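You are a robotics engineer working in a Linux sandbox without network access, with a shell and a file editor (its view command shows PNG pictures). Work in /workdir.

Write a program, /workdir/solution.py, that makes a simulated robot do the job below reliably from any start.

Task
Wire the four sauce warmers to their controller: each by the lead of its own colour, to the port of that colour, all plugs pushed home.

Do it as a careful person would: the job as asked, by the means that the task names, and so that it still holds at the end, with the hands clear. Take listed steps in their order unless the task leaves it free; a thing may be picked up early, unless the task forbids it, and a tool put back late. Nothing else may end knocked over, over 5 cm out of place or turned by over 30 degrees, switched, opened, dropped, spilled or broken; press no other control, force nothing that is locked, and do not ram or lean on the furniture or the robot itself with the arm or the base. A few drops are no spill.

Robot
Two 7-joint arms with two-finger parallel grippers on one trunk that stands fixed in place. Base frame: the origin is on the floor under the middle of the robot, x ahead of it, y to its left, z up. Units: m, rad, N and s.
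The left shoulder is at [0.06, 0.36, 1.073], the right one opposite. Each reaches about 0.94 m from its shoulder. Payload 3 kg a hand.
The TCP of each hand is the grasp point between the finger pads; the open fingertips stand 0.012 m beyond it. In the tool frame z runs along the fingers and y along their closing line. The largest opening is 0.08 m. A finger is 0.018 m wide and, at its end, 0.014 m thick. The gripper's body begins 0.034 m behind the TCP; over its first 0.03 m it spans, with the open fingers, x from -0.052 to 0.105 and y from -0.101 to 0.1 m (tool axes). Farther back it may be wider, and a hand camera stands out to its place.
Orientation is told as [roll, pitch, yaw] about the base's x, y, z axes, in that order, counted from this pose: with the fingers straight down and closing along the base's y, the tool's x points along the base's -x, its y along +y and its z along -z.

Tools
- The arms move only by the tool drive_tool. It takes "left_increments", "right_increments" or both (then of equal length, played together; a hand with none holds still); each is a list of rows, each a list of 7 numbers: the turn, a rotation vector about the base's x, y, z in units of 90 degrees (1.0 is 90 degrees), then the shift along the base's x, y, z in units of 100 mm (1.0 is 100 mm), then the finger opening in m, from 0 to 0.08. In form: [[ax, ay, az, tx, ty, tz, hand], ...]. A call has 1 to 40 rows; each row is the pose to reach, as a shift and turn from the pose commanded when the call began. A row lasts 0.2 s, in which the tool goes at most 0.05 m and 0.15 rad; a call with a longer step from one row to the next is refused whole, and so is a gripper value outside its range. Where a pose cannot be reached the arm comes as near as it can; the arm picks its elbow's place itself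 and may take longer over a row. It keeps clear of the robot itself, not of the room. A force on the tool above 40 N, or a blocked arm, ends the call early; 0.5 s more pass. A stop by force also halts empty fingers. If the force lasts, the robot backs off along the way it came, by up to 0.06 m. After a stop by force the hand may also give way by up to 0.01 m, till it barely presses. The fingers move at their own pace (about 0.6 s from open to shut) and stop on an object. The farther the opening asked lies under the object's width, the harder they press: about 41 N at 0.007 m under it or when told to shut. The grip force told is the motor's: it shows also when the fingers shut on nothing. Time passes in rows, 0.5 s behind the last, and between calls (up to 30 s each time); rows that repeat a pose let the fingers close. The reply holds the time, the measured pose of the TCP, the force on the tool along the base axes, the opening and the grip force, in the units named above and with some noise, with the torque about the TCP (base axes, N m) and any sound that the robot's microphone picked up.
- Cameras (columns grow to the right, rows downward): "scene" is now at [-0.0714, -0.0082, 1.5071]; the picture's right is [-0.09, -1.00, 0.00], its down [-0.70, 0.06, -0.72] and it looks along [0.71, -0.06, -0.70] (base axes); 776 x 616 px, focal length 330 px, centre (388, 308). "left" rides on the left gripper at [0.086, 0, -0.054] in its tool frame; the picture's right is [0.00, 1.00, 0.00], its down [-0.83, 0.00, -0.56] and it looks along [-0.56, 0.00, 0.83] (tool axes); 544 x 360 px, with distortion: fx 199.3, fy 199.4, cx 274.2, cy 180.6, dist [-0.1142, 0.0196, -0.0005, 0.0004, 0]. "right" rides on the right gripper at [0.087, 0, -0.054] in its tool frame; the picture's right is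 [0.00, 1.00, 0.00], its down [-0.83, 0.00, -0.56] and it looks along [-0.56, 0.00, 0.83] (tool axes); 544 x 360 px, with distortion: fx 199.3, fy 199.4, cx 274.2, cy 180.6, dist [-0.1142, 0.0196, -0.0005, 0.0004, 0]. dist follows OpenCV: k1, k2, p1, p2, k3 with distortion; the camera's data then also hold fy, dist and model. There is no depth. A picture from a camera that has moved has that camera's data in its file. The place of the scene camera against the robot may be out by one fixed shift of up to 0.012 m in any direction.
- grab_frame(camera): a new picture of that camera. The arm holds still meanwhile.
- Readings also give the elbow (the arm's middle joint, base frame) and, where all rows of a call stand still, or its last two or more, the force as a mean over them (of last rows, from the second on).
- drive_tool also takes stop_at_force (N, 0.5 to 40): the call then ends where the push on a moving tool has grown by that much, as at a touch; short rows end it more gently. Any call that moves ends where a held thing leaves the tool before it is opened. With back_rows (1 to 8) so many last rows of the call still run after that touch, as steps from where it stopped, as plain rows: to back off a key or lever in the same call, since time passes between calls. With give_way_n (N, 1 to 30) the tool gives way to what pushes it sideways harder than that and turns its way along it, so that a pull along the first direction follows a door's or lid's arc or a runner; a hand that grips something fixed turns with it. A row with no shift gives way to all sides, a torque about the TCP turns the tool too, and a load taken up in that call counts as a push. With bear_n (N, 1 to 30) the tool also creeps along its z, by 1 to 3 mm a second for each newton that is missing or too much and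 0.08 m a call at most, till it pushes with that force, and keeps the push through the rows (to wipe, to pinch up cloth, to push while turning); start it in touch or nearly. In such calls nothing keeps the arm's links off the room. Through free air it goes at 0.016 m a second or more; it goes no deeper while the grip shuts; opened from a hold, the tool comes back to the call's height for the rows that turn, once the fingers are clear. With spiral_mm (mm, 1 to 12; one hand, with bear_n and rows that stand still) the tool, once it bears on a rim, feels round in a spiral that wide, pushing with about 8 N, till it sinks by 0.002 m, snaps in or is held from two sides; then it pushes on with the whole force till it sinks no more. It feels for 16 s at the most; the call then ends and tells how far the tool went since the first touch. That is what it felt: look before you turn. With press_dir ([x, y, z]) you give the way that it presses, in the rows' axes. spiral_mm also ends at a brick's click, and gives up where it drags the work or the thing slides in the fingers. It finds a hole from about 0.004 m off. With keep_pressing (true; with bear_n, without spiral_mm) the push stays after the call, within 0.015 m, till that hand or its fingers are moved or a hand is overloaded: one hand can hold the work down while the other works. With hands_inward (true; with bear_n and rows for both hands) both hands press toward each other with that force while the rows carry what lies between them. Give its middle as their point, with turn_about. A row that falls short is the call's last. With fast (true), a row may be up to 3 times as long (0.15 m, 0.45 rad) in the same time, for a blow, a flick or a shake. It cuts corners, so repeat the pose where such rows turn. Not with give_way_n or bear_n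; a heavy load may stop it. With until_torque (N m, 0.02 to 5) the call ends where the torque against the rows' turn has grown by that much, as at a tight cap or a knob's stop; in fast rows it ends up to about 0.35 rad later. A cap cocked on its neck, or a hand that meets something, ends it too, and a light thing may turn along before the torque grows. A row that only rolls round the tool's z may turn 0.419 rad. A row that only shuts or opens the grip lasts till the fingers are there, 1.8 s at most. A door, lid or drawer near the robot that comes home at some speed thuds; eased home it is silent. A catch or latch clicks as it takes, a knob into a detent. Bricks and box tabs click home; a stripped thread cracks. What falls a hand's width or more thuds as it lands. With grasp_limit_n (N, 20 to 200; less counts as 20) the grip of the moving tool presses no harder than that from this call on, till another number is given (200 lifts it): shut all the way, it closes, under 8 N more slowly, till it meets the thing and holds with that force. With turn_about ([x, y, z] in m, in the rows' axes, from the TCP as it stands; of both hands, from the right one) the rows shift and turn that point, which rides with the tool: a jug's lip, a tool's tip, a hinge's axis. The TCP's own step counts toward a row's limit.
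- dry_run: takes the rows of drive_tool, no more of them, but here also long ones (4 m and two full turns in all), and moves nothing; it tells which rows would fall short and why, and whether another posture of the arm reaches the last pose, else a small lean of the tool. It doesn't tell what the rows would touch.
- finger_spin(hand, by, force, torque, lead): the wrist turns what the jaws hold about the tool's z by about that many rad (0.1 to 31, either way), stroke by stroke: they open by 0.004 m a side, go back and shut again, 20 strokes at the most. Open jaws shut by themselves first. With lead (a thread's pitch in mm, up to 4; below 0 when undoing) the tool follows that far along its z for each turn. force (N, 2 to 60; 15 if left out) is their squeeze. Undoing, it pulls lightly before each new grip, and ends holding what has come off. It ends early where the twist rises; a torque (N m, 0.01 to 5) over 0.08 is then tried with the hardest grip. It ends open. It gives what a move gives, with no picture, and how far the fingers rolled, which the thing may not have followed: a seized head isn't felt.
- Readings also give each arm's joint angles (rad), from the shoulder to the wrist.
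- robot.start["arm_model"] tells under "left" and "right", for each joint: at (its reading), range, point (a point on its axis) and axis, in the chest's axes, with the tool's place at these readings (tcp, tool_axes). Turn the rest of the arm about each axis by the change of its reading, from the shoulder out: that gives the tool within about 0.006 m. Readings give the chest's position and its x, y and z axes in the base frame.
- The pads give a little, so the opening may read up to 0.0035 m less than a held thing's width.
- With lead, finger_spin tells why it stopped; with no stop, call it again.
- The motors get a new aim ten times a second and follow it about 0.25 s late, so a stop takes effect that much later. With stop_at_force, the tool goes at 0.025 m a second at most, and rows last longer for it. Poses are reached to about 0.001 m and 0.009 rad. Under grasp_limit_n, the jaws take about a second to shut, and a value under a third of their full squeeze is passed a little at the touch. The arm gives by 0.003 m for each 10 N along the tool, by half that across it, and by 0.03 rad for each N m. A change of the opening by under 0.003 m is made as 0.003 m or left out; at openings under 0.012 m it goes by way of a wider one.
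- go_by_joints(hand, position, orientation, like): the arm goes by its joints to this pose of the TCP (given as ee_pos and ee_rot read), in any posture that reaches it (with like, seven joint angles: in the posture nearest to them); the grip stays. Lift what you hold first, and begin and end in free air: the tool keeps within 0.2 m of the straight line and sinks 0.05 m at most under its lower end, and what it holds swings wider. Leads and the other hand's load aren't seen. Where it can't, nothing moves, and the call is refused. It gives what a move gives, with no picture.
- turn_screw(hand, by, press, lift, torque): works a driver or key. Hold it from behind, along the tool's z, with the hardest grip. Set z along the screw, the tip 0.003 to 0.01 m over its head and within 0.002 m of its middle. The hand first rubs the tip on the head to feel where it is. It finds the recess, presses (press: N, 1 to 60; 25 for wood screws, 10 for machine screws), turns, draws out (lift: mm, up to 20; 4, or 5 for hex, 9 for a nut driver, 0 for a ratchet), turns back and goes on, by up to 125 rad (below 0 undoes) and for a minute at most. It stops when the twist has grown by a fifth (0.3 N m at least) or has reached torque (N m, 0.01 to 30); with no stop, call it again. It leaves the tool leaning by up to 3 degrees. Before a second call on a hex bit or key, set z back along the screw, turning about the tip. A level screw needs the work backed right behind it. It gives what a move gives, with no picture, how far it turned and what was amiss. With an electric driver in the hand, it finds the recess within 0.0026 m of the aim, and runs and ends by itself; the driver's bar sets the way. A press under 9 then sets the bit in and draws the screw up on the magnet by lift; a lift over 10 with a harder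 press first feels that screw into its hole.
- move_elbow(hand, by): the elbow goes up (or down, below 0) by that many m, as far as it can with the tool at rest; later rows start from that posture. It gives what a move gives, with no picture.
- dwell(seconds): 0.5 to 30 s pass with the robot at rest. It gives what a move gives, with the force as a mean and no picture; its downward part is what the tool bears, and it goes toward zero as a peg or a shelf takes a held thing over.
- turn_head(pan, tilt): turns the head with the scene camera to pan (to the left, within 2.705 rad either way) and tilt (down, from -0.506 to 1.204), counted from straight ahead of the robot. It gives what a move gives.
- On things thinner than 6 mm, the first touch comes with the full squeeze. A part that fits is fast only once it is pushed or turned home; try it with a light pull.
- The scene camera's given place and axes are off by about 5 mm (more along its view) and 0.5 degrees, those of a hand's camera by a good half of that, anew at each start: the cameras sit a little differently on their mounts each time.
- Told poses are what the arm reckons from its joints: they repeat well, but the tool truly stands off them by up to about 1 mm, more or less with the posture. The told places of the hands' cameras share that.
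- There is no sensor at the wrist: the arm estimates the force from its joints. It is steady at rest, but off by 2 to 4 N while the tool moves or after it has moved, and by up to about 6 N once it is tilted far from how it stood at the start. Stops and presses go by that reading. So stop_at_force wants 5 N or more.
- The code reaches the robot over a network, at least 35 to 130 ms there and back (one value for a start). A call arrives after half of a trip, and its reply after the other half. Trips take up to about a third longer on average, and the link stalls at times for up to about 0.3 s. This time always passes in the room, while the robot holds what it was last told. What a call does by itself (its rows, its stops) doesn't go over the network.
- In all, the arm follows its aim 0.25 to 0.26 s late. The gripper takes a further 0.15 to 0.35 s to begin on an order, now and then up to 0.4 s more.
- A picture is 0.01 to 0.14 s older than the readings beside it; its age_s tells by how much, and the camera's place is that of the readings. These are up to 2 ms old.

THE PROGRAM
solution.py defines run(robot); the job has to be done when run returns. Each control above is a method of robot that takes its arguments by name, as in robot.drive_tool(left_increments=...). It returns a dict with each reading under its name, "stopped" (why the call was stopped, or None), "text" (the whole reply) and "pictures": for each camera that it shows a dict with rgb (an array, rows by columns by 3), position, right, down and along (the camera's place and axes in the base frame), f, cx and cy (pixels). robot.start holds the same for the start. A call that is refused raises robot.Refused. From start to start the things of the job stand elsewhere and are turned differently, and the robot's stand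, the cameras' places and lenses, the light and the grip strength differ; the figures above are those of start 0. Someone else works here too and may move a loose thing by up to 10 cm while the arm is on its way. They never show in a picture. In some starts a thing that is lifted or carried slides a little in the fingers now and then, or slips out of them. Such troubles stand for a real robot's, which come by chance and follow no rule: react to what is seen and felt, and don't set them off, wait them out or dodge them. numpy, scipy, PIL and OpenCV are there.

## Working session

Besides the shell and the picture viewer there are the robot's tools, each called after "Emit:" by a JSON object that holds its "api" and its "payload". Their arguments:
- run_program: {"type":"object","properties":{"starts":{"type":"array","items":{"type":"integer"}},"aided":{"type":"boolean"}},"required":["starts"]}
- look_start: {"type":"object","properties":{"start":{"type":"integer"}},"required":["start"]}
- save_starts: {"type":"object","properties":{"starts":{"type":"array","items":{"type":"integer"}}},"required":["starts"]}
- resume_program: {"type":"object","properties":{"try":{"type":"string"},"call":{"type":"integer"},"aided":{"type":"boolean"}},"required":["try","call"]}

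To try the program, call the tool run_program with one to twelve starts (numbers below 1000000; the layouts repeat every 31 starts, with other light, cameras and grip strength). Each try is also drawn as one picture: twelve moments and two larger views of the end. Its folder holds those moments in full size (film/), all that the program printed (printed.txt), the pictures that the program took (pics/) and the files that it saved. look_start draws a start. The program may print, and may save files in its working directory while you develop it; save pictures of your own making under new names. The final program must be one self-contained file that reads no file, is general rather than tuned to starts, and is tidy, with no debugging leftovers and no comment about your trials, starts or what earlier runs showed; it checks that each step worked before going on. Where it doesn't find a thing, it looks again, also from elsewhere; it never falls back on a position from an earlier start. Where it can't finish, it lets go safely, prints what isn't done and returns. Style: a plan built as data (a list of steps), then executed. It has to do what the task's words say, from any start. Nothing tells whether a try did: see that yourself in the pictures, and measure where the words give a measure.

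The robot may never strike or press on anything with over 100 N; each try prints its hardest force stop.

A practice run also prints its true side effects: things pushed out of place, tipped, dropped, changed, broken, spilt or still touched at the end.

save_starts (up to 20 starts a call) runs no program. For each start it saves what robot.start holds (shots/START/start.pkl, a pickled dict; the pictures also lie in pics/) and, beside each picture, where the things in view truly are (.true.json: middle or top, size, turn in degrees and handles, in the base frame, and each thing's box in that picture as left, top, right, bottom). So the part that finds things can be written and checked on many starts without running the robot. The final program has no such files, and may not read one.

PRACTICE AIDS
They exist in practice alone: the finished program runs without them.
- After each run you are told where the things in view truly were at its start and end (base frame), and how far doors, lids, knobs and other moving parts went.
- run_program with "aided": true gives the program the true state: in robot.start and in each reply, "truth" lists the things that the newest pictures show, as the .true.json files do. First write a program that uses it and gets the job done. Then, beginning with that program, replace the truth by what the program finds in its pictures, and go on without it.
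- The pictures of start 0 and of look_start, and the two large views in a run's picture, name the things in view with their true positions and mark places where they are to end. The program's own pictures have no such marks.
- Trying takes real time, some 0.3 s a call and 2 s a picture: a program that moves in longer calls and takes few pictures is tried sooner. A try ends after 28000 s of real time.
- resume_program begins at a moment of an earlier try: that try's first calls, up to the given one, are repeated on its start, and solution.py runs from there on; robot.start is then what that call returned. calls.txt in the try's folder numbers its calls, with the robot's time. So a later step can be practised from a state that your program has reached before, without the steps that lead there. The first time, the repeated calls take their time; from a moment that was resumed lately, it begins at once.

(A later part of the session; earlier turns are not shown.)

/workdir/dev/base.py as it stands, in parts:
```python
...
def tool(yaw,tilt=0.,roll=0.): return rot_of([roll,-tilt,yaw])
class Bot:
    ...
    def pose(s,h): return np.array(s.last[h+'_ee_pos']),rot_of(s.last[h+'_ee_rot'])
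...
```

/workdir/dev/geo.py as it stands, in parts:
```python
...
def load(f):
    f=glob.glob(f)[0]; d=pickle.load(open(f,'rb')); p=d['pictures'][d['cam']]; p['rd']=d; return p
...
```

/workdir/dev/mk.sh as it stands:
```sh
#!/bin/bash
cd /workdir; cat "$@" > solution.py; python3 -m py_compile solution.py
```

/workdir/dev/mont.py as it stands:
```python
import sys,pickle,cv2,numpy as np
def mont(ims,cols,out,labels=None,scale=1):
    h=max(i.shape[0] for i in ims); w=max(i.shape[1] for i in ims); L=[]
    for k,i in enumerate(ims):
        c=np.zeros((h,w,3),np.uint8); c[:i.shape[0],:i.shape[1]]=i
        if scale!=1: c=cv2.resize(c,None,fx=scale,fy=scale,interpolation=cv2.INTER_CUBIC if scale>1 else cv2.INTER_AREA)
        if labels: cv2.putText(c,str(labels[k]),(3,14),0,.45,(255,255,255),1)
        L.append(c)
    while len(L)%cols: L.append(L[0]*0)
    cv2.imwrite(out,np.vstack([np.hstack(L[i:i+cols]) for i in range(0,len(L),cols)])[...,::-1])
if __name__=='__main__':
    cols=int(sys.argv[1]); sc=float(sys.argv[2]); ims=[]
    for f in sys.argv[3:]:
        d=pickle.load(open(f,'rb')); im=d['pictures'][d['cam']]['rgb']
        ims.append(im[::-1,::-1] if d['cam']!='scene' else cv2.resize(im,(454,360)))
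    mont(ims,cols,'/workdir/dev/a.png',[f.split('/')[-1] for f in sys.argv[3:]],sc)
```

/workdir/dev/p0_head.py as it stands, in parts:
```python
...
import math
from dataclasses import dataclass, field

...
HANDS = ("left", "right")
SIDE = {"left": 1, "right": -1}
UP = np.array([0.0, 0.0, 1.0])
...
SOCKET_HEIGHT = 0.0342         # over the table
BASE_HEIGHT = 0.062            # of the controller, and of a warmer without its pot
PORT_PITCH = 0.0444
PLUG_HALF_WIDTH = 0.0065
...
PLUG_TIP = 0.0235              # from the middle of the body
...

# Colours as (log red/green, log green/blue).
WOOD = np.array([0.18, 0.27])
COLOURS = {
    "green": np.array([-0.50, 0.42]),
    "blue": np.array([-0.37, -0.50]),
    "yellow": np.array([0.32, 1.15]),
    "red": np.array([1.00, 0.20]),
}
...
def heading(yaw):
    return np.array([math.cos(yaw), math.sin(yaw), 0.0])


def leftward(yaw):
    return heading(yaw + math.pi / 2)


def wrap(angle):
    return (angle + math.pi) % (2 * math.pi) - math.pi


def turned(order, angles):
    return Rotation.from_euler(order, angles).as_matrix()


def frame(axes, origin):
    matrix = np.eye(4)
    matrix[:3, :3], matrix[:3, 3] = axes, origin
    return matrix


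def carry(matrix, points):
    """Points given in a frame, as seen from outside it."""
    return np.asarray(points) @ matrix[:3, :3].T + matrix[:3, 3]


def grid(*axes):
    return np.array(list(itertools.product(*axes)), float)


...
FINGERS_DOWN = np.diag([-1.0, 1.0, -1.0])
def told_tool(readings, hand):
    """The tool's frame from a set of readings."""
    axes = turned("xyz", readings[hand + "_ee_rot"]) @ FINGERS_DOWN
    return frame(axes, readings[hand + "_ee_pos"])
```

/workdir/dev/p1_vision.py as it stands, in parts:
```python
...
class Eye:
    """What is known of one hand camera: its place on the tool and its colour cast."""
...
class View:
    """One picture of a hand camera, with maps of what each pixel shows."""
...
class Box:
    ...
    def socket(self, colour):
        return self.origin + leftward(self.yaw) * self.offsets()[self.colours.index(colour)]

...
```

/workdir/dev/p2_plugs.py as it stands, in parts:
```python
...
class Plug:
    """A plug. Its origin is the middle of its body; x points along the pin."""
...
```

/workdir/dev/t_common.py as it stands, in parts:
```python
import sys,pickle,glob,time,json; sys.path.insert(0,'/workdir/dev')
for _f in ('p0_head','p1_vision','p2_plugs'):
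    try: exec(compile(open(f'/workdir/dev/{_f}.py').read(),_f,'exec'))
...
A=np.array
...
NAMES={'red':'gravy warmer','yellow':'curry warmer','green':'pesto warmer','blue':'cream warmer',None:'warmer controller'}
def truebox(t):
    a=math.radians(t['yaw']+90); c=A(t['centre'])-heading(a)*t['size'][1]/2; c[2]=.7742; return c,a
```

```bash
cd /workdir/dev && cat > p3_space.py <<'EOF'


# ---------------------------------------------------------------- room for the hand

@dataclass(frozen=True)
class Pose:
    """A pose of the tool. Tilt swings the fingers ahead; roll turns it about the heading."""
    position: np.ndarray
    yaw: float
    tilt: float = TILT
    roll: float = 0.0

    @property
    def place(self):
        return frame(turned("ZXY", [self.yaw, self.roll, -self.tilt]) @ FINGERS_DOWN, self.position)

    def shifted(self, ahead=0.0, left=0.0, up=0.0):
        shift = ahead * heading(self.yaw) + left * leftward(self.yaw) + up * UP
        return replace(self, position=self.position + shift)

    def at_height(self, z):
        return self.shifted(up=z - self.position[2])

    def steps_to(self, goal, stride, turn=0.13):
        """Evenly spaced poses up to the goal."""
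        first, last = (np.array([*pose.position, pose.yaw, pose.tilt, pose.roll]) for pose in (self, goal))
        change = last - first
        count = math.ceil(max(np.linalg.norm(change[:3]) / stride, np.linalg.norm(change[3:]) / turn, 1))
        return [Pose(state[:3], *state[3:]) for state in np.linspace(first, last, count + 1)[1:]]


def hand_points():
    """Points over the gripper's body, its camera and the wrist, in the tool frame."""
    points = [grid([0.075, 0.093, 0.11], [-0.02, 0.0, 0.02], [-0.04, -0.06, -0.08])]
    for y in np.linspace(-0.102, 0.102, 21):
        front = np.interp(abs(y), [0.018, 0.102], [-0.052, -0.021])
        back = np.interp(abs(y), [0.03, 0.102], [0.032, 0.021])
        points.append(grid(np.linspace(front, back, 5), [y], [-0.034]))
        points.append(grid([front, back], [y], [-0.055, -0.075, -0.1]))
    for angle in np.arange(12) * math.pi / 6:
        points.append(grid([0.05 * math.cos(angle)], [0.05 * math.sin(angle)], [-0.11, -0.14]))
    return np.vstack(points)


HAND_POINTS = hand_points()


def finger_points(opening):
    """Points over both fingers, in the tool frame."""
    tips = grid([-0.009, 0.009], opening / 2 + np.array([0.0, 0.014]), [FINGERTIP, 0.0, -0.01])
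    roots = grid([-0.011, 0.011], [opening / 2 + 0.027], [-0.024])
    one = np.vstack([tips, roots])
    return np.vstack([one, one * [1, -1, 1]])


def outside_by(excess):
    """Distance from a solid, given how far points lie beyond each of its bounds."""
    return np.linalg.norm(np.maximum(excess, 0), axis=-1) + np.minimum(excess.max(-1), 0)


def distance_from_box(box, points):
    local = carry(np.linalg.inv(box.place), points) + SOCKET_HEIGHT * UP
    depth, width = WARMER_SIZE if box.is_warmer else CONTROLLER_SIZE
    half = np.array([depth, width, BASE_HEIGHT]) / 2
    distance = outside_by(np.abs(local - half * [1, 0, 1]) - half)
    if box.is_warmer:
        from_axis = np.hypot(local[..., 0] - POT_SETBACK, local[..., 1])
        for radius, top in POT:
            distance = np.minimum(distance, outside_by(np.stack([from_axis - radius, local[..., 2] - top], -1)))
    return distance


def distance_from_plug(plug, points):
    local = carry(np.linalg.inv(plug.place), points)
    return outside_by(np.abs(local) - [PLUG_TIP, PLUG_HALF_WIDTH, PLUG_HALF_WIDTH])


def box_outlines(box):
    """Corner points of each convex part of a box, in the base frame."""
    depth, width = WARMER_SIZE if box.is_warmer else CONTROLLER_SIZE
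    parts = [grid([0, depth], [-width / 2, width / 2], [0.004, BASE_HEIGHT])]
    if box.is_warmer:
        (radius, top), _ = POT
        ring = [heading(angle) * (radius + 0.004) + [POT_SETBACK, 0, 0] for angle in np.arange(12) * math.pi / 6]
        parts.append(np.vstack([ring + BASE_HEIGHT * UP, ring + top * UP]))
    return [carry(box.place, part - SOCKET_HEIGHT * UP) for part in parts]
EOF
python3 - <<'EOF'
s=open('p0_head.py').read()
s=s.replace("from dataclasses import dataclass, field","from dataclasses import dataclass, field, replace")
s=s.replace("PORT_PITCH = 0.0444","""WARMER_SIZE = 0.13, 0.115      # depth and width
CONTROLLER_SIZE = 0.12, 0.2
POT_SETBACK = 0.077            # of the pot's axis behind the warmer's front
POT = (0.043, 0.12), (0.012, 0.137)   # radius and top of the pot and of its knob
PORT_PITCH = 0.0444""")
s=s.replace("# Colours as","""# The hand.
FINGERTIP = 0.012              # beyond the TCP
TILT = 0.3                     # at work; keeps the gripper's body back from the pots

# Colours as""")
open('p0_head.py','w').write(s)
s=open('t_common.py').read()
s=s.replace("'p2_plugs')","'p2_plugs','p3_space')")
s+='''
def layout(s):
    T={}
    for f in glob.glob(f'/workdir/shots/{s}/pics/*.true.json'):
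        j=json.load(open(f)); j=j if isinstance(j,list) else j.get('things',j)
        for t in j: T[(t['name'],tuple(t['centre']))]=t
    T=list(T.values()); boxes={}; plugs=[]
    for c,n in NAMES.items():
        for t in T:
            if t['name']==n: boxes[c]=Box((c,) if c else ('yellow','red','blue','green'),*truebox(t))
    for c in COLOURS:
        P=[A(t['centre']) for t in T if t['name']==c+' plug']; L=[A(t['centre']) for t in T if t['name']==c+' lead']
        if len(P)==2:
            d=P[0]-P[1]; n=A([d[1],-d[0],0]); n*=np.sign(n@(P[0]-L[0]))
            plugs+=[Plug(c,p,math.atan2(n[1],n[0])) for p in sorted(P,key=lambda p:p[0])]
    return boxes,plugs
'''
open('t_common.py','w').write(s)
EOF
cat > t8.py <<'EOF'
from t_common import *
def clr(boxes,pose,op=.024): 
    P=carry(pose.place,np.vstack([HAND_POINTS,finger_points(op)])); return min(distance_from_box(b,P).min() for b in boxes.values())
for s in range(31):
    boxes,plugs=layout(s); out=''
    for p in plugs:
        g=Pose(p.origin*[1,1,0]+[0,0,.755],p.yaw).shifted(-.003)
        c0=clr(boxes,g); c1=max(clr(boxes,replace(g,yaw=g.yaw+dy)) for dy in (-.35,0,.35))
        need=next((d for d in np.arange(0,.2,.005) if clr(boxes,replace(g,position=g.position-[d,0,0]))>.005),9)
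        gap=min(distance_from_box(b,p.origin) for b in boxes.values())
        out+=f' {p.colour[0]}{math.degrees(p.yaw):.0f}'+(f'[x{p.origin[0]*100:.0f} gap{gap*100:.0f} rake{need*100:.0f}{"*" if c1>.005 else ""}]' if need>0 else '')
    ins=''
    for k,b in boxes.items():
        for c in b.colours:
            g=Pose(b.socket(c)+.009*UP,b.yaw).shifted(-.017); o={kk:bb for kk,bb in boxes.items() if kk!=k}
            cc=min(clr(o,g.shifted(-d),.013) for d in (-.003,0,.02,.04))
            if cc<.004: ins+=f' INS-{c}{"" if k else "port"} {cc*1000:.0f} roll:'+','.join('%.0f'%(1000*min(clr(boxes,replace(g,roll=r).shifted(-d),.013) for d in (0,.02,.04))) for r in (-.6,-.4,-.2,.2,.4,.6))
    print(s,len(boxes),out,ins)
EOF
python3 t8.py
```

```text
0 2  g117 g117 b-60 b-60[x71 gap10 rake1*] y-89 y-89 r97 r97 
1 4  g127[x68 gap10 rake2] g127[x71 gap6 rake6] b-83 b-83[x68 gap8 rake4] y-81 y-81 r91 r91 
2 4  g99 g99 b-62[x67 gap9 rake2*] b-62[x71 gap5 rake6] y-66 y-66 r90 r90 
3 4  g90 g90 b-107 b-107 y-53 y-53 r82 r82 
4 3  g67 g67[x68 gap10 rake1*] b-117 b-117 y-108 y-108 r93 r93 
5 3  g81[x67 gap9 rake2] g81[x72 gap5 rake6] b-67 b-67[x72 gap7 rake5] y-59 y-59 r52 r52 
6 3  g99 g99[x70 gap7 rake4] b-102[x68 gap8 rake4] b-102[x72 gap4 rake8] y-102 y-102 r87 r87 
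7 4  g98 g98 b-86[x68 gap8 rake2] b-86[x72 gap4 rake7] y-65 y-65 r98 r98 
8 2  g93 g93 b-77[x65 gap10 rake1*] b-77[x70 gap6 rake6] y-81 y-81 r90 r90 
9 4  g82[x67 gap8 rake4] g82[x71 gap4 rake8] b-97[x69 gap9 rake3] b-97[x74 gap5 rake8] y-113 y-113 r66 r66[x66 gap8 rake2*] 
10 3  g84 g84[x72 gap5 rake0*] b-105[x69 gap8 rake4] b-105[x72 gap5 rake7] y-124 y-124 r89 r89[x67 gap10 rake0*] 
11 2  g121[x71 gap8 rake3] g121[x75 gap5 rake5] b-98 b-98 y-86 y-86 r94 r94 
12 4  g79[x67 gap8 rake3] g79[x71 gap3 rake8] b-63 b-63[x69 gap7 rake3] y-75 y-75 r99 r99 
13 3  g94[x64 gap8 rake2] g94[x68 gap4 rake7] b-110 b-110[x67 gap7 rake4] y-105 y-105 r70 r70[x66 gap7 rake4]  INS-blue -8 roll:-37,-31,-19,1,4,1
14 3  g85[x66 gap9 rake2] g85[x70 gap5 rake6] b-74[x65 gap11 rake0*] b-74[x69 gap7 rake5] y-66 y-66 r56 r56 
15 4  g90 g90[x68 gap7 rake4] b-110[x70 gap8 rake4] b-110[x74 gap4 rake8] y-103 y-103 r138 r138[x64 gap11 rake0] 
16 4  g98[x64 gap8 rake4] g98[x69 gap3 rake8] b-89[x63 gap9 rake2*] b-89[x68 gap5 rake6] y-102 y-102 r88[x62 gap10 rake0*] r88[x65 gap7 rake4] 
17 4  g74[x67 gap11 rake0*] g74[x71 gap6 rake5] b-118[x67 gap13 rake2*] b-118[x71 gap13 rake2*] y-89[x66 gap7 rake4] y-89[x70 gap3 rake8] r94 r94  INS-blue 2 roll:-28,-29,-13,5,4,1
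18 4  g90[x68 gap7 rake4] g90[x72 gap3 rake8] b-93 b-93 y-60 y-60 r125 r125 
19 4  g103 g103 b-87[x67 gap10 rake1*] b-87[x71 gap6 rake5] y-101 y-101 r91 r91 
20 4  g103 g103[x70 gap10 rake1] b-87 b-87[x70 gap10 rake1] y-125 y-125 r123 r123 
21 4  g120 g120 b-61 b-61[x71 gap7 rake4] y-86 y-86[x70 gap7 rake4] r102[x67 gap11 rake1*] r102[x71 gap7 rake5] 
22 3  g94[x66 gap9 rake3] g94[x70 gap4 rake8] b-70[x67 gap9 rake2] b-70[x70 gap5 rake6] y-119 y-119 r89 r89 
23 4  g89[x64 gap8 rake2] g89[x68 gap4 rake7] b-66 b-66[x63 gap9 rake2] y-107 y-107[x59 gap11 rake0*] r78 r78  INS-red -1 roll:1,4,5,-13,-31,-28
24 4  g63 g63 b-102[x66 gap10 rake1*] b-102[x70 gap6 rake6] y-79 y-79 r84 r84 
25 4  g82[x64 gap10 rake2*] g82[x69 gap5 rake6] b-93[x67 gap8 rake3] b-93[x71 gap4 rake8] y-79 y-79 r124 r124 
26 4  g70[x62 gap9 rake2] g70[x66 gap5 rake7] b-89[x64 gap7 rake3] b-89[x68 gap3 rake8] y-94 y-94 r72 r72  INS-blue -33 roll:-41,-41,-40,-26,-13,1
27 4  g91[x64 gap8 rake2] g91[x68 gap4 rake7] b-54 b-54 y-89[x61 gap9 rake2] y-89[x66 gap5 rake6] r90 r90 Traceback (most recent call last):
  File "/workdir/dev/t8.py", line 16, in <module>
    cc=min(clr(o,g.shifted(-d),.013) for d in (-.003,0,.02,.04))
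  File "/workdir/dev/t8.py", line 16, in <genexpr>
    cc=min(clr(o,g.shifted(-d),.013) for d in (-.003,0,.02,.04))
           ~~~^^^^^^^^^^^^^^^^^^^^^^
  File "/workdir/dev/t8.py", line 3, in clr
    P=carry(pose.place,np.vstack([HAND_POINTS,finger_points(op)])); return min(distance_from_box(b,P).min() for b in boxes.values())
                                                                           ~~~^^^^^^^^^^^^^^^^^^^^^^^^^^^^^^^^^^^^^^^^^^^^^^^^^^^^^^
ValueError: min() iterable argument is empty
```

```bash
cd /workdir/dev && cat > p4_arm.py <<'EOF'


# ---------------------------------------------------------------- arms

class Trouble(Exception):
    """Something didn't go as planned; the robot has to look again."""


class Arm:
    """One arm with its gripper and its camera."""

    def __init__(self, robot, hand):
        self.robot, self.hand, self.side = robot, hand, SIDE[hand]
        self.eye = Eye(robot.start, hand)
        self.pose = Pose(np.zeros(3), 0.0)
        self.read(robot.start)
        self.asked_opening = min(self.opening, 0.08)

    def read(self, reply):
        tool = told_tool(reply, self.hand)
        yaw, roll, pitch = Rotation.from_matrix(tool[:3, :3] @ FINGERS_DOWN).as_euler("ZXY")
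        self.pose = Pose(tool[:3, 3], self.pose.yaw + wrap(yaw - self.pose.yaw), -pitch, roll)
        self.opening = reply[self.hand + "_opening"]
        self.force = np.array(reply[self.hand + "_wrist_force"])

    def rows(self, poses):
        """The increments that lead from the present pose through these."""
        start = self.pose.place
        rows = []
        for pose in poses:
            turn = Rotation.from_matrix(pose.place[:3, :3] @ start[:3, :3].T).as_rotvec() / (math.pi / 2)
            shift = (pose.position - self.pose.position) / 0.1
            rows.append([float(value) for value in (*turn, *shift, self.asked_opening)])
        return {self.hand + "_increments": rows}

    def drive(self, poses, **options):
        reply = self.robot.drive_tool(**self.rows(poses), **options)
        self.read(reply)
        return reply

    def path(self, corners, stride):
        poses = []
        for start, goal in zip([self.pose, *corners], corners):
            poses += start.steps_to(goal, stride) + [goal]
        return poses[:-1]

    def go(self, *corners, stride=0.04, opening=None):
        """Move through free air along straight legs; raises Trouble if it doesn't arrive."""
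        if opening is not None:
            self.asked_opening = opening
        poses = self.path(corners, stride)
        for first in range(0, len(poses), 20):
            batch = poses[first:first + 20]
            reply = self.drive(batch)
            if reply["stopped"]:
                raise Trouble(f"the {self.hand} arm was stopped: {reply['stopped']}")
            goal = batch[-1]
            if np.linalg.norm(self.pose.position - goal.position) > 0.006 or abs(self.pose.yaw - goal.yaw) > 0.06:
                raise Trouble(f"the {self.hand} arm fell short")

    def nudge(self, shifts, **options):
        """Shift the aim as it stands, one row for each shift."""
        return self.drive([replace(self.pose, position=self.pose.position + shift) for shift in shifts], **options)

    def grip(self, opening):
        self.asked_opening = opening
        self.drive([self.pose] * 2)

    def look(self):
        picture = self.robot.grab_frame(camera=self.hand)["pictures"][self.hand]
        return View(picture, self.eye, self.opening)
EOF
cat > x_log.py <<'EOF'


# ---- dev only
import pickle, time
_LOG = open('log.txt', 'a')
np.set_printoptions(precision=4, suppress=True, linewidth=200)
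def log(*a): print(*a, file=_LOG, flush=True)
class Spy:
    def __init__(s, r): s.r = r; s.start = r.start; s.Refused = r.Refused; s.n = 0; s.calls = 0; s.truth = r.start.get('truth'); s.last = dict(r.start); s.tag = ''
    def __getattr__(s, name):
        def call(**kw):
            t = time.time(); rep = getattr(s.r, name)(**kw); s.calls += 1
            s.truth = rep.get('truth', s.truth)
            if name == 'grab_frame':
                s.n += 1; pickle.dump({**s.last, **rep, 'cam': kw['camera']}, open(f'p{s.n:03d}_{s.tag}_{kw["camera"]}.pkl', 'wb'))
                log(f'  #{s.calls} pic {s.n} {kw["camera"]}')
            elif name == 'dry_run': log(f'  #{s.calls} dry', [k for k in rep if 'short' in k], '%.1fs' % (time.time() - t))
            else:
                s.last.update(rep)
                for h in HANDS:
                    if h + '_increments' in kw or kw.get('hand') == h:
                        extra = [l for l in rep['text'].split('\n') if 'joints allow' not in l and not l.startswith(('left_', 'right_', 'clock', 'chest', 'head', 'truth'))]
                        log(f"  #{s.calls} [{rep['clock']:.1f} {time.time()-t:.0f}s] {h[0]}{len(kw.get(h+'_increments',[]))}", rep[h+'_ee_pos'], rep[h+'_ee_rot'], 'F', rep[h+'_wrist_force'], 'op', rep[h+'_opening'], {k: v for k, v in kw.items() if 'incr' not in k} or '', rep['stopped'] or '', extra or '')
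            return rep
        return call
def tplugs(spy, c): return [np.array(t['centre']) for t in spy.truth or [] if t['name'] == c + ' plug']
EOF
cat > e6.py <<'EOF'
def run(robot):
    robot=Spy(robot); arms={h:Arm(robot,h) for h in HANDS}; NM={'warmer controller':None,'pesto warmer':'green','curry warmer':'yellow'}
    for h,c,mode in (('right','green','top'),('left','blue','side')):
        a=arms[h]; sd=a.side
        a.go(Pose(np.array([.58,sd*.12,.95]),0.,0.),opening=0.); v=a.look()
        P=sorted(tplugs(robot,c),key=lambda p:p[0])
        ct=[t for t in robot.truth if t['name']=='warmer controller'][0]; by=math.radians(ct['yaw']+90)
        if h=='right':
            q=Pose(np.array([.57,0.,.775]),0.,.3); a.go(q)
            a.nudge([-UP*.001*k for k in range(1,31)],stop_at_force=6); z=a.pose.position[2]
            for k in range(3): a.nudge([-UP*.001]*3); log('TOUCH',a.pose.position[2],a.force[2])
            a.go(q.at_height(.85))
        d=P[1]-P[0]; yaw=math.atan2(d[1],d[0]); yaw=by+np.clip(yaw-by,-.1,.1)
        for k,p in enumerate(P):
            if mode=='top':
                g=Pose(p*[1,1,0]+[0,0,.773],yaw,.3).shifted(.007)
                a.go(g.at_height(.83),g,stride=.03)
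                a.nudge([-UP*.001*k for k in range(1,16)],stop_at_force=5)
                a.nudge([-UP*.001]*2); robot.tag='press'; a.look()
                a.nudge([-heading(yaw)*.01*k for k in range(1,7)])
            else:
                g=Pose(p*[1,1,0]+[0,0,.760],yaw,.35).shifted(.017)
                a.go(g.at_height(.83),g.at_height(.78),stride=.03)
                a.nudge([-UP*.002*k for k in range(1,11)],stop_at_force=8); robot.tag='down'; a.look()
                a.nudge([-heading(yaw)*.01*k for k in range(1,7)])
            robot.tag='pulled'; a.look()
            a.go(a.pose.at_height(.85)); robot.tag='after'; a.look()
            log('RES',mode,k,p,[(t['centre'],t['tilt'],t['foot_top_z']) for t in robot.truth if t['name']==c+' plug'])
        a.go(Pose(np.array([.45,sd*.4,1.0]),0.,0.))
EOF
./mk.sh dev/p0_head.py dev/p1_vision.py dev/p2_plugs.py dev/p3_space.py dev/p4_arm.py dev/x_log.py dev/e6.py
```

```text
(no output)
```

Emit:
{"api": "run_program", "payload": {"starts": [9,15,6,25], "aided": true}}

```text
start 9: the program ran to its end; ended at 56 s after 42 calls; force stops 0; side effects: none; picture: runs/011_start9/film.png
truly, at the start (base frame, m): red lead middle [0.575, -0.273, 0.742]; red plug middle [0.617, -0.128, 0.746], turned -14.0 degrees; red plug middle [0.657, -0.146, 0.746], turned -17.0 degrees; yellow lead middle [0.7, 0.199, 0.743]; yellow plug middle [0.627, 0.068, 0.746], turned -136.0 degrees; yellow plug middle [0.668, 0.051, 0.746], turned 167.0 degrees; green lead middle [0.699, -0.206, 0.742]; green plug middle [0.671, -0.055, 0.746], turned 103.0 degrees; green plug middle [0.714, -0.061, 0.746], turned 64.0 degrees; blue lead middle [0.746, 0.3, 0.744]; blue plug middle [0.692, 0.157, 0.746], turned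 -90.0 degrees; blue plug middle [0.739, 0.151, 0.746], turned 148.0 degrees; pesto warmer middle [0.807, -0.142, 0.808], turned -91.0 degrees; curry warmer middle [0.839, 0.241, 0.808], turned -87.0 degrees; gravy warmer middle [0.828, 0.401, 0.808], turned -73.0 degrees; cream warmer middle [0.873, -0.308, 0.808], turned -103.0 degrees
truly, at the end (base frame, m): red lead middle [0.575, -0.273, 0.742]; red plug middle [0.617, -0.128, 0.746], turned -14.0 degrees; red plug middle [0.657, -0.146, 0.746], turned 129.0 degrees; yellow lead middle [0.682, 0.209, 0.743]; yellow plug middle [0.617, 0.08, 0.746], turned -177.0 degrees; yellow plug middle [0.663, 0.062, 0.746], turned 173.0 degrees; green lead middle [0.698, -0.205, 0.742]; green plug middle [0.646, -0.057, 0.746], turned 152.0 degrees; green plug middle [0.71, -0.061, 0.746], turned 80.0 degrees; blue lead middle [0.732, 0.304, 0.744]; blue plug middle [0.643, 0.174, 0.746], turned -127.0 degrees; blue plug middle [0.686, 0.17, 0.746], turned 68.0 degrees; gravy warmer middle [0.828, 0.401, 0.808], turned -73.0 degrees

start 15: the program ran to its end; ended at 54 s after 42 calls; force stops 0; side effects: none; picture: runs/011_start15/film.png
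truly, at the start (base frame, m): red lead middle [0.674, -0.159, 0.743]; red plug middle [0.609, -0.037, 0.746], turned -151.0 degrees; red plug middle [0.641, -0.001, 0.746], turned 168.0 degrees; yellow lead middle [0.59, 0.3, 0.742]; yellow plug middle [0.533, 0.16, 0.746], turned 167.0 degrees; yellow plug middle [0.576, 0.15, 0.746], turned -49.0 degrees; green lead middle [0.645, -0.293, 0.742]; green plug middle [0.627, -0.144, 0.746], turned -76.0 degrees; green plug middle [0.678, -0.144, 0.746], turned 3.0 degrees; blue lead middle [0.733, 0.318, 0.742]; blue plug middle [0.7, 0.18, 0.746], turned 86.0 degrees; blue plug middle [0.742, 0.165, 0.746], turned 77.0 degrees; pesto warmer middle [0.805, -0.199, 0.808], turned -95.0 degrees; curry warmer middle [0.846, 0.192, 0.808], turned -87.0 degrees; gravy warmer middle [0.832, 0.33, 0.808], turned -91.0 degrees; warmer controller middle [0.811, -0.001, 0.771], turned -87.0 degrees
truly, at the end (base frame, m): red lead middle [0.674, -0.158, 0.743]; red plug middle [0.608, -0.036, 0.746], turned -146.0 degrees; red plug middle [0.641, -0.001, 0.746], turned 169.0 degrees; yellow lead middle [0.59, 0.3, 0.742]; yellow plug middle [0.533, 0.16, 0.746], turned 167.0 degrees; yellow plug middle [0.576, 0.15, 0.746], turned -49.0 degrees; green lead middle [0.643, -0.292, 0.742]; green plug middle [0.612, -0.143, 0.746], turned -178.0 degrees; green plug middle [0.676, -0.144, 0.746], turned 69.0 degrees; blue lead middle [0.723, 0.318, 0.742]; blue plug middle [0.636, 0.191, 0.746], turned 45.0 degrees; blue plug middle [0.742, 0.165, 0.746], turned -13.0 degrees; gravy warmer middle [0.832, 0.33, 0.808], turned -91.0 degrees

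start 6: the program ran to its end; ended at 57 s after 42 calls; force stops 0; side effects: none; picture: runs/011_start6/film.png
truly, at the start (base frame, m): red lead middle [0.592, -0.252, 0.742]; red plug middle [0.576, -0.102, 0.746], turned -77.0 degrees; red plug middle [0.62, -0.104, 0.746], turned 2.0 degrees; yellow lead middle [0.654, 0.337, 0.742]; yellow plug middle [0.601, 0.195, 0.746], turned 169.0 degrees; yellow plug middle [0.644, 0.186, 0.746], turned -47.0 degrees; green lead middle [0.704, -0.143, 0.742]; green plug middle [0.657, 0.001, 0.746], turned -146.0 degrees; green plug middle [0.701, 0.008, 0.746], turned 10.0 degrees; blue lead middle [0.734, 0.261, 0.742]; blue plug middle [0.682, 0.119, 0.746], turned 180.0 degrees; blue plug middle [0.725, 0.11, 0.746], turned -41.0 degrees; pesto warmer middle [0.834, -0.15, 0.808], turned -87.0 degrees; warmer controller middle [0.829, 0.05, 0.771], turned -86.0 degrees; curry warmer middle [0.839, 0.239, 0.808], turned -94.0 degrees
truly, at the end (base frame, m): red lead middle [0.592, -0.252, 0.742]; red plug middle [0.576, -0.102, 0.746], turned -77.0 degrees; red plug middle [0.62, -0.104, 0.746], turned 2.0 degrees; yellow lead middle [0.654, 0.337, 0.742]; yellow plug middle [0.601, 0.195, 0.746], turned 169.0 degrees; yellow plug middle [0.644, 0.186, 0.746], turned 169.0 degrees; green lead middle [0.702, -0.143, 0.742]; green plug middle [0.643, -0.002, 0.746], turned 151.0 degrees; green plug middle [0.698, 0.008, 0.746], turned 44.0 degrees; blue lead middle [0.72, 0.261, 0.742]; blue plug middle [0.627, 0.138, 0.746], turned -42.0 degrees; blue plug middle [0.668, 0.125, 0.746], turned -40.0 degrees

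start 25: the program ran to its end; ended at 55 s after 42 calls; force stops 0; side effects: none; picture: runs/011_start25/film.png
truly, at the start (base frame, m): red lead middle [0.595, -0.104, 0.742]; red plug middle [0.551, 0.024, 0.746], turned 166.0 degrees; red plug middle [0.588, 0.049, 0.746], turned 100.0 degrees; yellow lead middle [0.535, 0.306, 0.742]; yellow plug middle [0.539, 0.155, 0.746], turned -170.0 degrees; yellow plug middle [0.582, 0.163, 0.746], turned -26.0 degrees; green lead middle [0.646, -0.186, 0.742]; green plug middle [0.645, -0.036, 0.746], turned -164.0 degrees; green plug middle [0.689, -0.042, 0.746], turned -8.0 degrees; blue lead middle [0.698, 0.2, 0.742]; blue plug middle [0.669, 0.052, 0.746], turned -171.0 degrees; blue plug middle [0.713, 0.05, 0.746], turned -32.0 degrees; pesto warmer middle [0.807, -0.138, 0.808], turned -94.0 degrees; cream warmer middle [0.814, -0.294, 0.808], turned -103.0 degrees; warmer controller middle [0.808, 0.045, 0.771], turned -95.0 degrees; curry warmer middle [0.829, 0.232, 0.808], turned -92.0 degrees
truly, at the end (base frame, m): red lead middle [0.593, -0.104, 0.743]; red plug middle [0.548, 0.024, 0.746], turned 75.0 degrees; red plug middle [0.587, 0.049, 0.746], turned -78.0 degrees; yellow lead middle [0.535, 0.306, 0.742]; yellow plug middle [0.539, 0.155, 0.746], turned -170.0 degrees; yellow plug middle [0.582, 0.163, 0.746], turned -26.0 degrees; green lead middle [0.644, -0.186, 0.742]; green plug middle [0.623, -0.034, 0.746], turned -170.0 degrees; green plug middle [0.688, -0.042, 0.746], turned 23.0 degrees; blue lead middle [0.681, 0.199, 0.742]; blue plug middle [0.61, 0.062, 0.746], turned -12.0 degrees; blue plug middle [0.653, 0.055, 0.746], turned 9.0 degrees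; cream warmer middle [0.814, -0.294, 0.808], turned -103.0 degrees
```

```bash
cd /workdir && grep -h "TOUCH" runs/011*/log.txt; sed -n '3,8p;14,52p' runs/011_start15/log.txt | cut -c1-200; cd dev; python3 mont.py 3 1 ../runs/011_start15/p00[2349]*.pkl ../runs/011_start15/p01[0-4]*.pkl
```

```text
TOUCH 0.7547 4.4
TOUCH 0.7547 6.7
TOUCH 0.7547 8.7
TOUCH 0.7587 1.3
TOUCH 0.7584 1.8
TOUCH 0.7581 3.8
TOUCH 0.7539 3.3
TOUCH 0.7539 5.6
TOUCH 0.7539 7.6
TOUCH 0.7541 3.3
TOUCH 0.7541 5.2
TOUCH 0.7541 7.2
  #3 [4.7 2s] r6 [0.57, 0.0009, 0.774] [-0.002, -0.302, 0.0] F [-0.3, 1.4, 1.5] op 0.0   
  #4 [9.9 3s] r30 [0.5701, 0.0002, 0.7547] [-0.002, -0.302, 0.0] F [-0.1, 0.1, 1.8] op 0.0 {'stop_at_force': 6} stopped in row 23 (right hand): the force on the tool changed by as much as was asked; t
  #5 [11.0 1s] r3 [0.5702, 0.0002, 0.7547] [-0.002, -0.302, 0.0] F [-0.2, -0.5, 4.4] op 0.0   
TOUCH 0.7547 4.4
  #6 [12.2 1s] r3 [0.5702, 0.0002, 0.7547] [-0.002, -0.302, 0.0] F [-0.9, -1.1, 6.7] op 0.0   
TOUCH 0.7547 6.7
  #11 [20.2 1s] r2 [0.6335, -0.1441, 0.7676] [0.0, -0.302, 0.002] F [0.4, 0.6, 3.4] op 0.0   
  #12 pic 2 right
  #13 [22.0 2s] r6 [0.5743, -0.1439, 0.7666] [0.001, -0.304, 0.002] F [2.7, -0.4, 3.1] op 0.0   
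  #14 pic 3 right
  #15 [23.4 1s] r3 [0.5737, -0.1439, 0.8502] [0.0, -0.302, 0.002] F [-1.7, 0.9, 1.8] op 0.0   
  #16 pic 4 right
RES top 0 [ 0.627 -0.144  0.746] [([0.625, -0.144, 0.746], 90, [0.74, 0.753]), ([0.678, -0.144, 0.746], 90, [0.74, 0.753])]
  #17 [25.6 1s] r7 [0.685, -0.1439, 0.7722] [0.0, -0.299, 0.002] F [1.8, -0.6, 0.5] op 0.0   
  #18 [27.8 3s] r15 [0.6854, -0.144, 0.7677] [0.0, -0.299, 0.0] F [0.6, -1.0, 1.7] op 0.0 {'stop_at_force': 5} stopped in row 8 (right hand): the force on the tool changed by as much as was asked; the
  #19 [28.8 2s] r2 [0.6854, -0.1439, 0.7676] [0.0, -0.299, 0.0] F [0.6, -1.3, 4.5] op 0.0   
  #20 pic 5 right
  #21 [30.6 3s] r6 [0.6253, -0.144, 0.7668] [0.0, -0.3, 0.002] F [0.2, -1.5, 1.3] op 0.0   
  #22 pic 6 right
  #23 [32.0 1s] r3 [0.6248, -0.1443, 0.849] [0.0, -0.299, 0.0] F [-1.7, -0.3, 0.2] op 0.0   
  #24 pic 7 right
RES top 1 [ 0.678 -0.144  0.746] [([0.612, -0.143, 0.746], 90, [0.74, 0.753]), ([0.676, -0.144, 0.746], 90, [0.74, 0.753])]
  #25 [34.4 1s] r9 [0.4506, -0.3991, 1.0003] [0.007, 0.002, 0.003] F [-0.8, 0.9, 2.8] op 0.0   
  #26 [35.7 1s] l4 [0.58, 0.1198, 0.9497] [0.005, -0.002, 0.004] F [-0.7, 0.2, 1.4] op 0.0   
  #27 pic 8 left
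  #28 [38.4 2s] l10 [0.7172, 0.1793, 0.7807] [-0.001, -0.344, -0.052] F [-1.8, 0.5, 0.8] op 0.0   
  #29 [40.9 2s] l10 [0.7176, 0.1794, 0.7613] [-0.001, -0.344, -0.052] F [-0.6, 0.1, 4.3] op 0.0 {'stop_at_force': 8}  
  #30 pic 9 left
  #31 [42.7 3s] l6 [0.6571, 0.1822, 0.7602] [-0.004, -0.347, -0.051] F [-1.1, -0.2, -0.9] op 0.0   
  #32 pic 10 left
  #33 [43.9 1s] l3 [0.6566, 0.1826, 0.8502] [-0.004, -0.346, -0.051] F [-0.3, -0.5, -1.1] op 0.0   
  #34 pic 11 left
RES side 0 [0.7   0.18  0.746] [([0.636, 0.191, 0.746], 90, [0.74, 0.753]), ([0.742, 0.165, 0.746], 90, [0.74, 0.753])]
  #35 [46.0 1s] l7 [0.7597, 0.1642, 0.7802] [-0.002, -0.353, -0.053] F [-3.6, -0.1, -1.2] op 0.0   
  #36 [48.2 2s] l10 [0.7596, 0.1633, 0.7693] [-0.005, -0.351, -0.053] F [-1.8, 1.5, 1.5] op 0.0 {'stop_at_force': 8} stopped in row 9 (left hand): the force on the tool changed by as much as was asked
  #37 pic 12 left
  #38 [50.0 1s] l6 [0.6993, 0.167, 0.7691] [-0.002, -0.353, -0.05] F [-0.2, 0.6, -1.5] op 0.0   
  #39 pic 13 left
  #40 [51.3 1s] l3 [0.6993, 0.1677, 0.8503] [-0.002, -0.351, -0.05] F [-1.1, -1.9, -1.8] op 0.0   
  #41 pic 14 left
RES side 1 [0.742 0.165 0.746] [([0.636, 0.191, 0.746], 90, [0.74, 0.753]), ([0.742, 0.165, 0.746], 90, [0.74, 0.753])]
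  #42 [53.9 2s] l10 [0.4506, 0.3987, 0.9992] [0.003, -0.007, 0.0] F [0.2, -2.1, 1.4] op 0.0   
```

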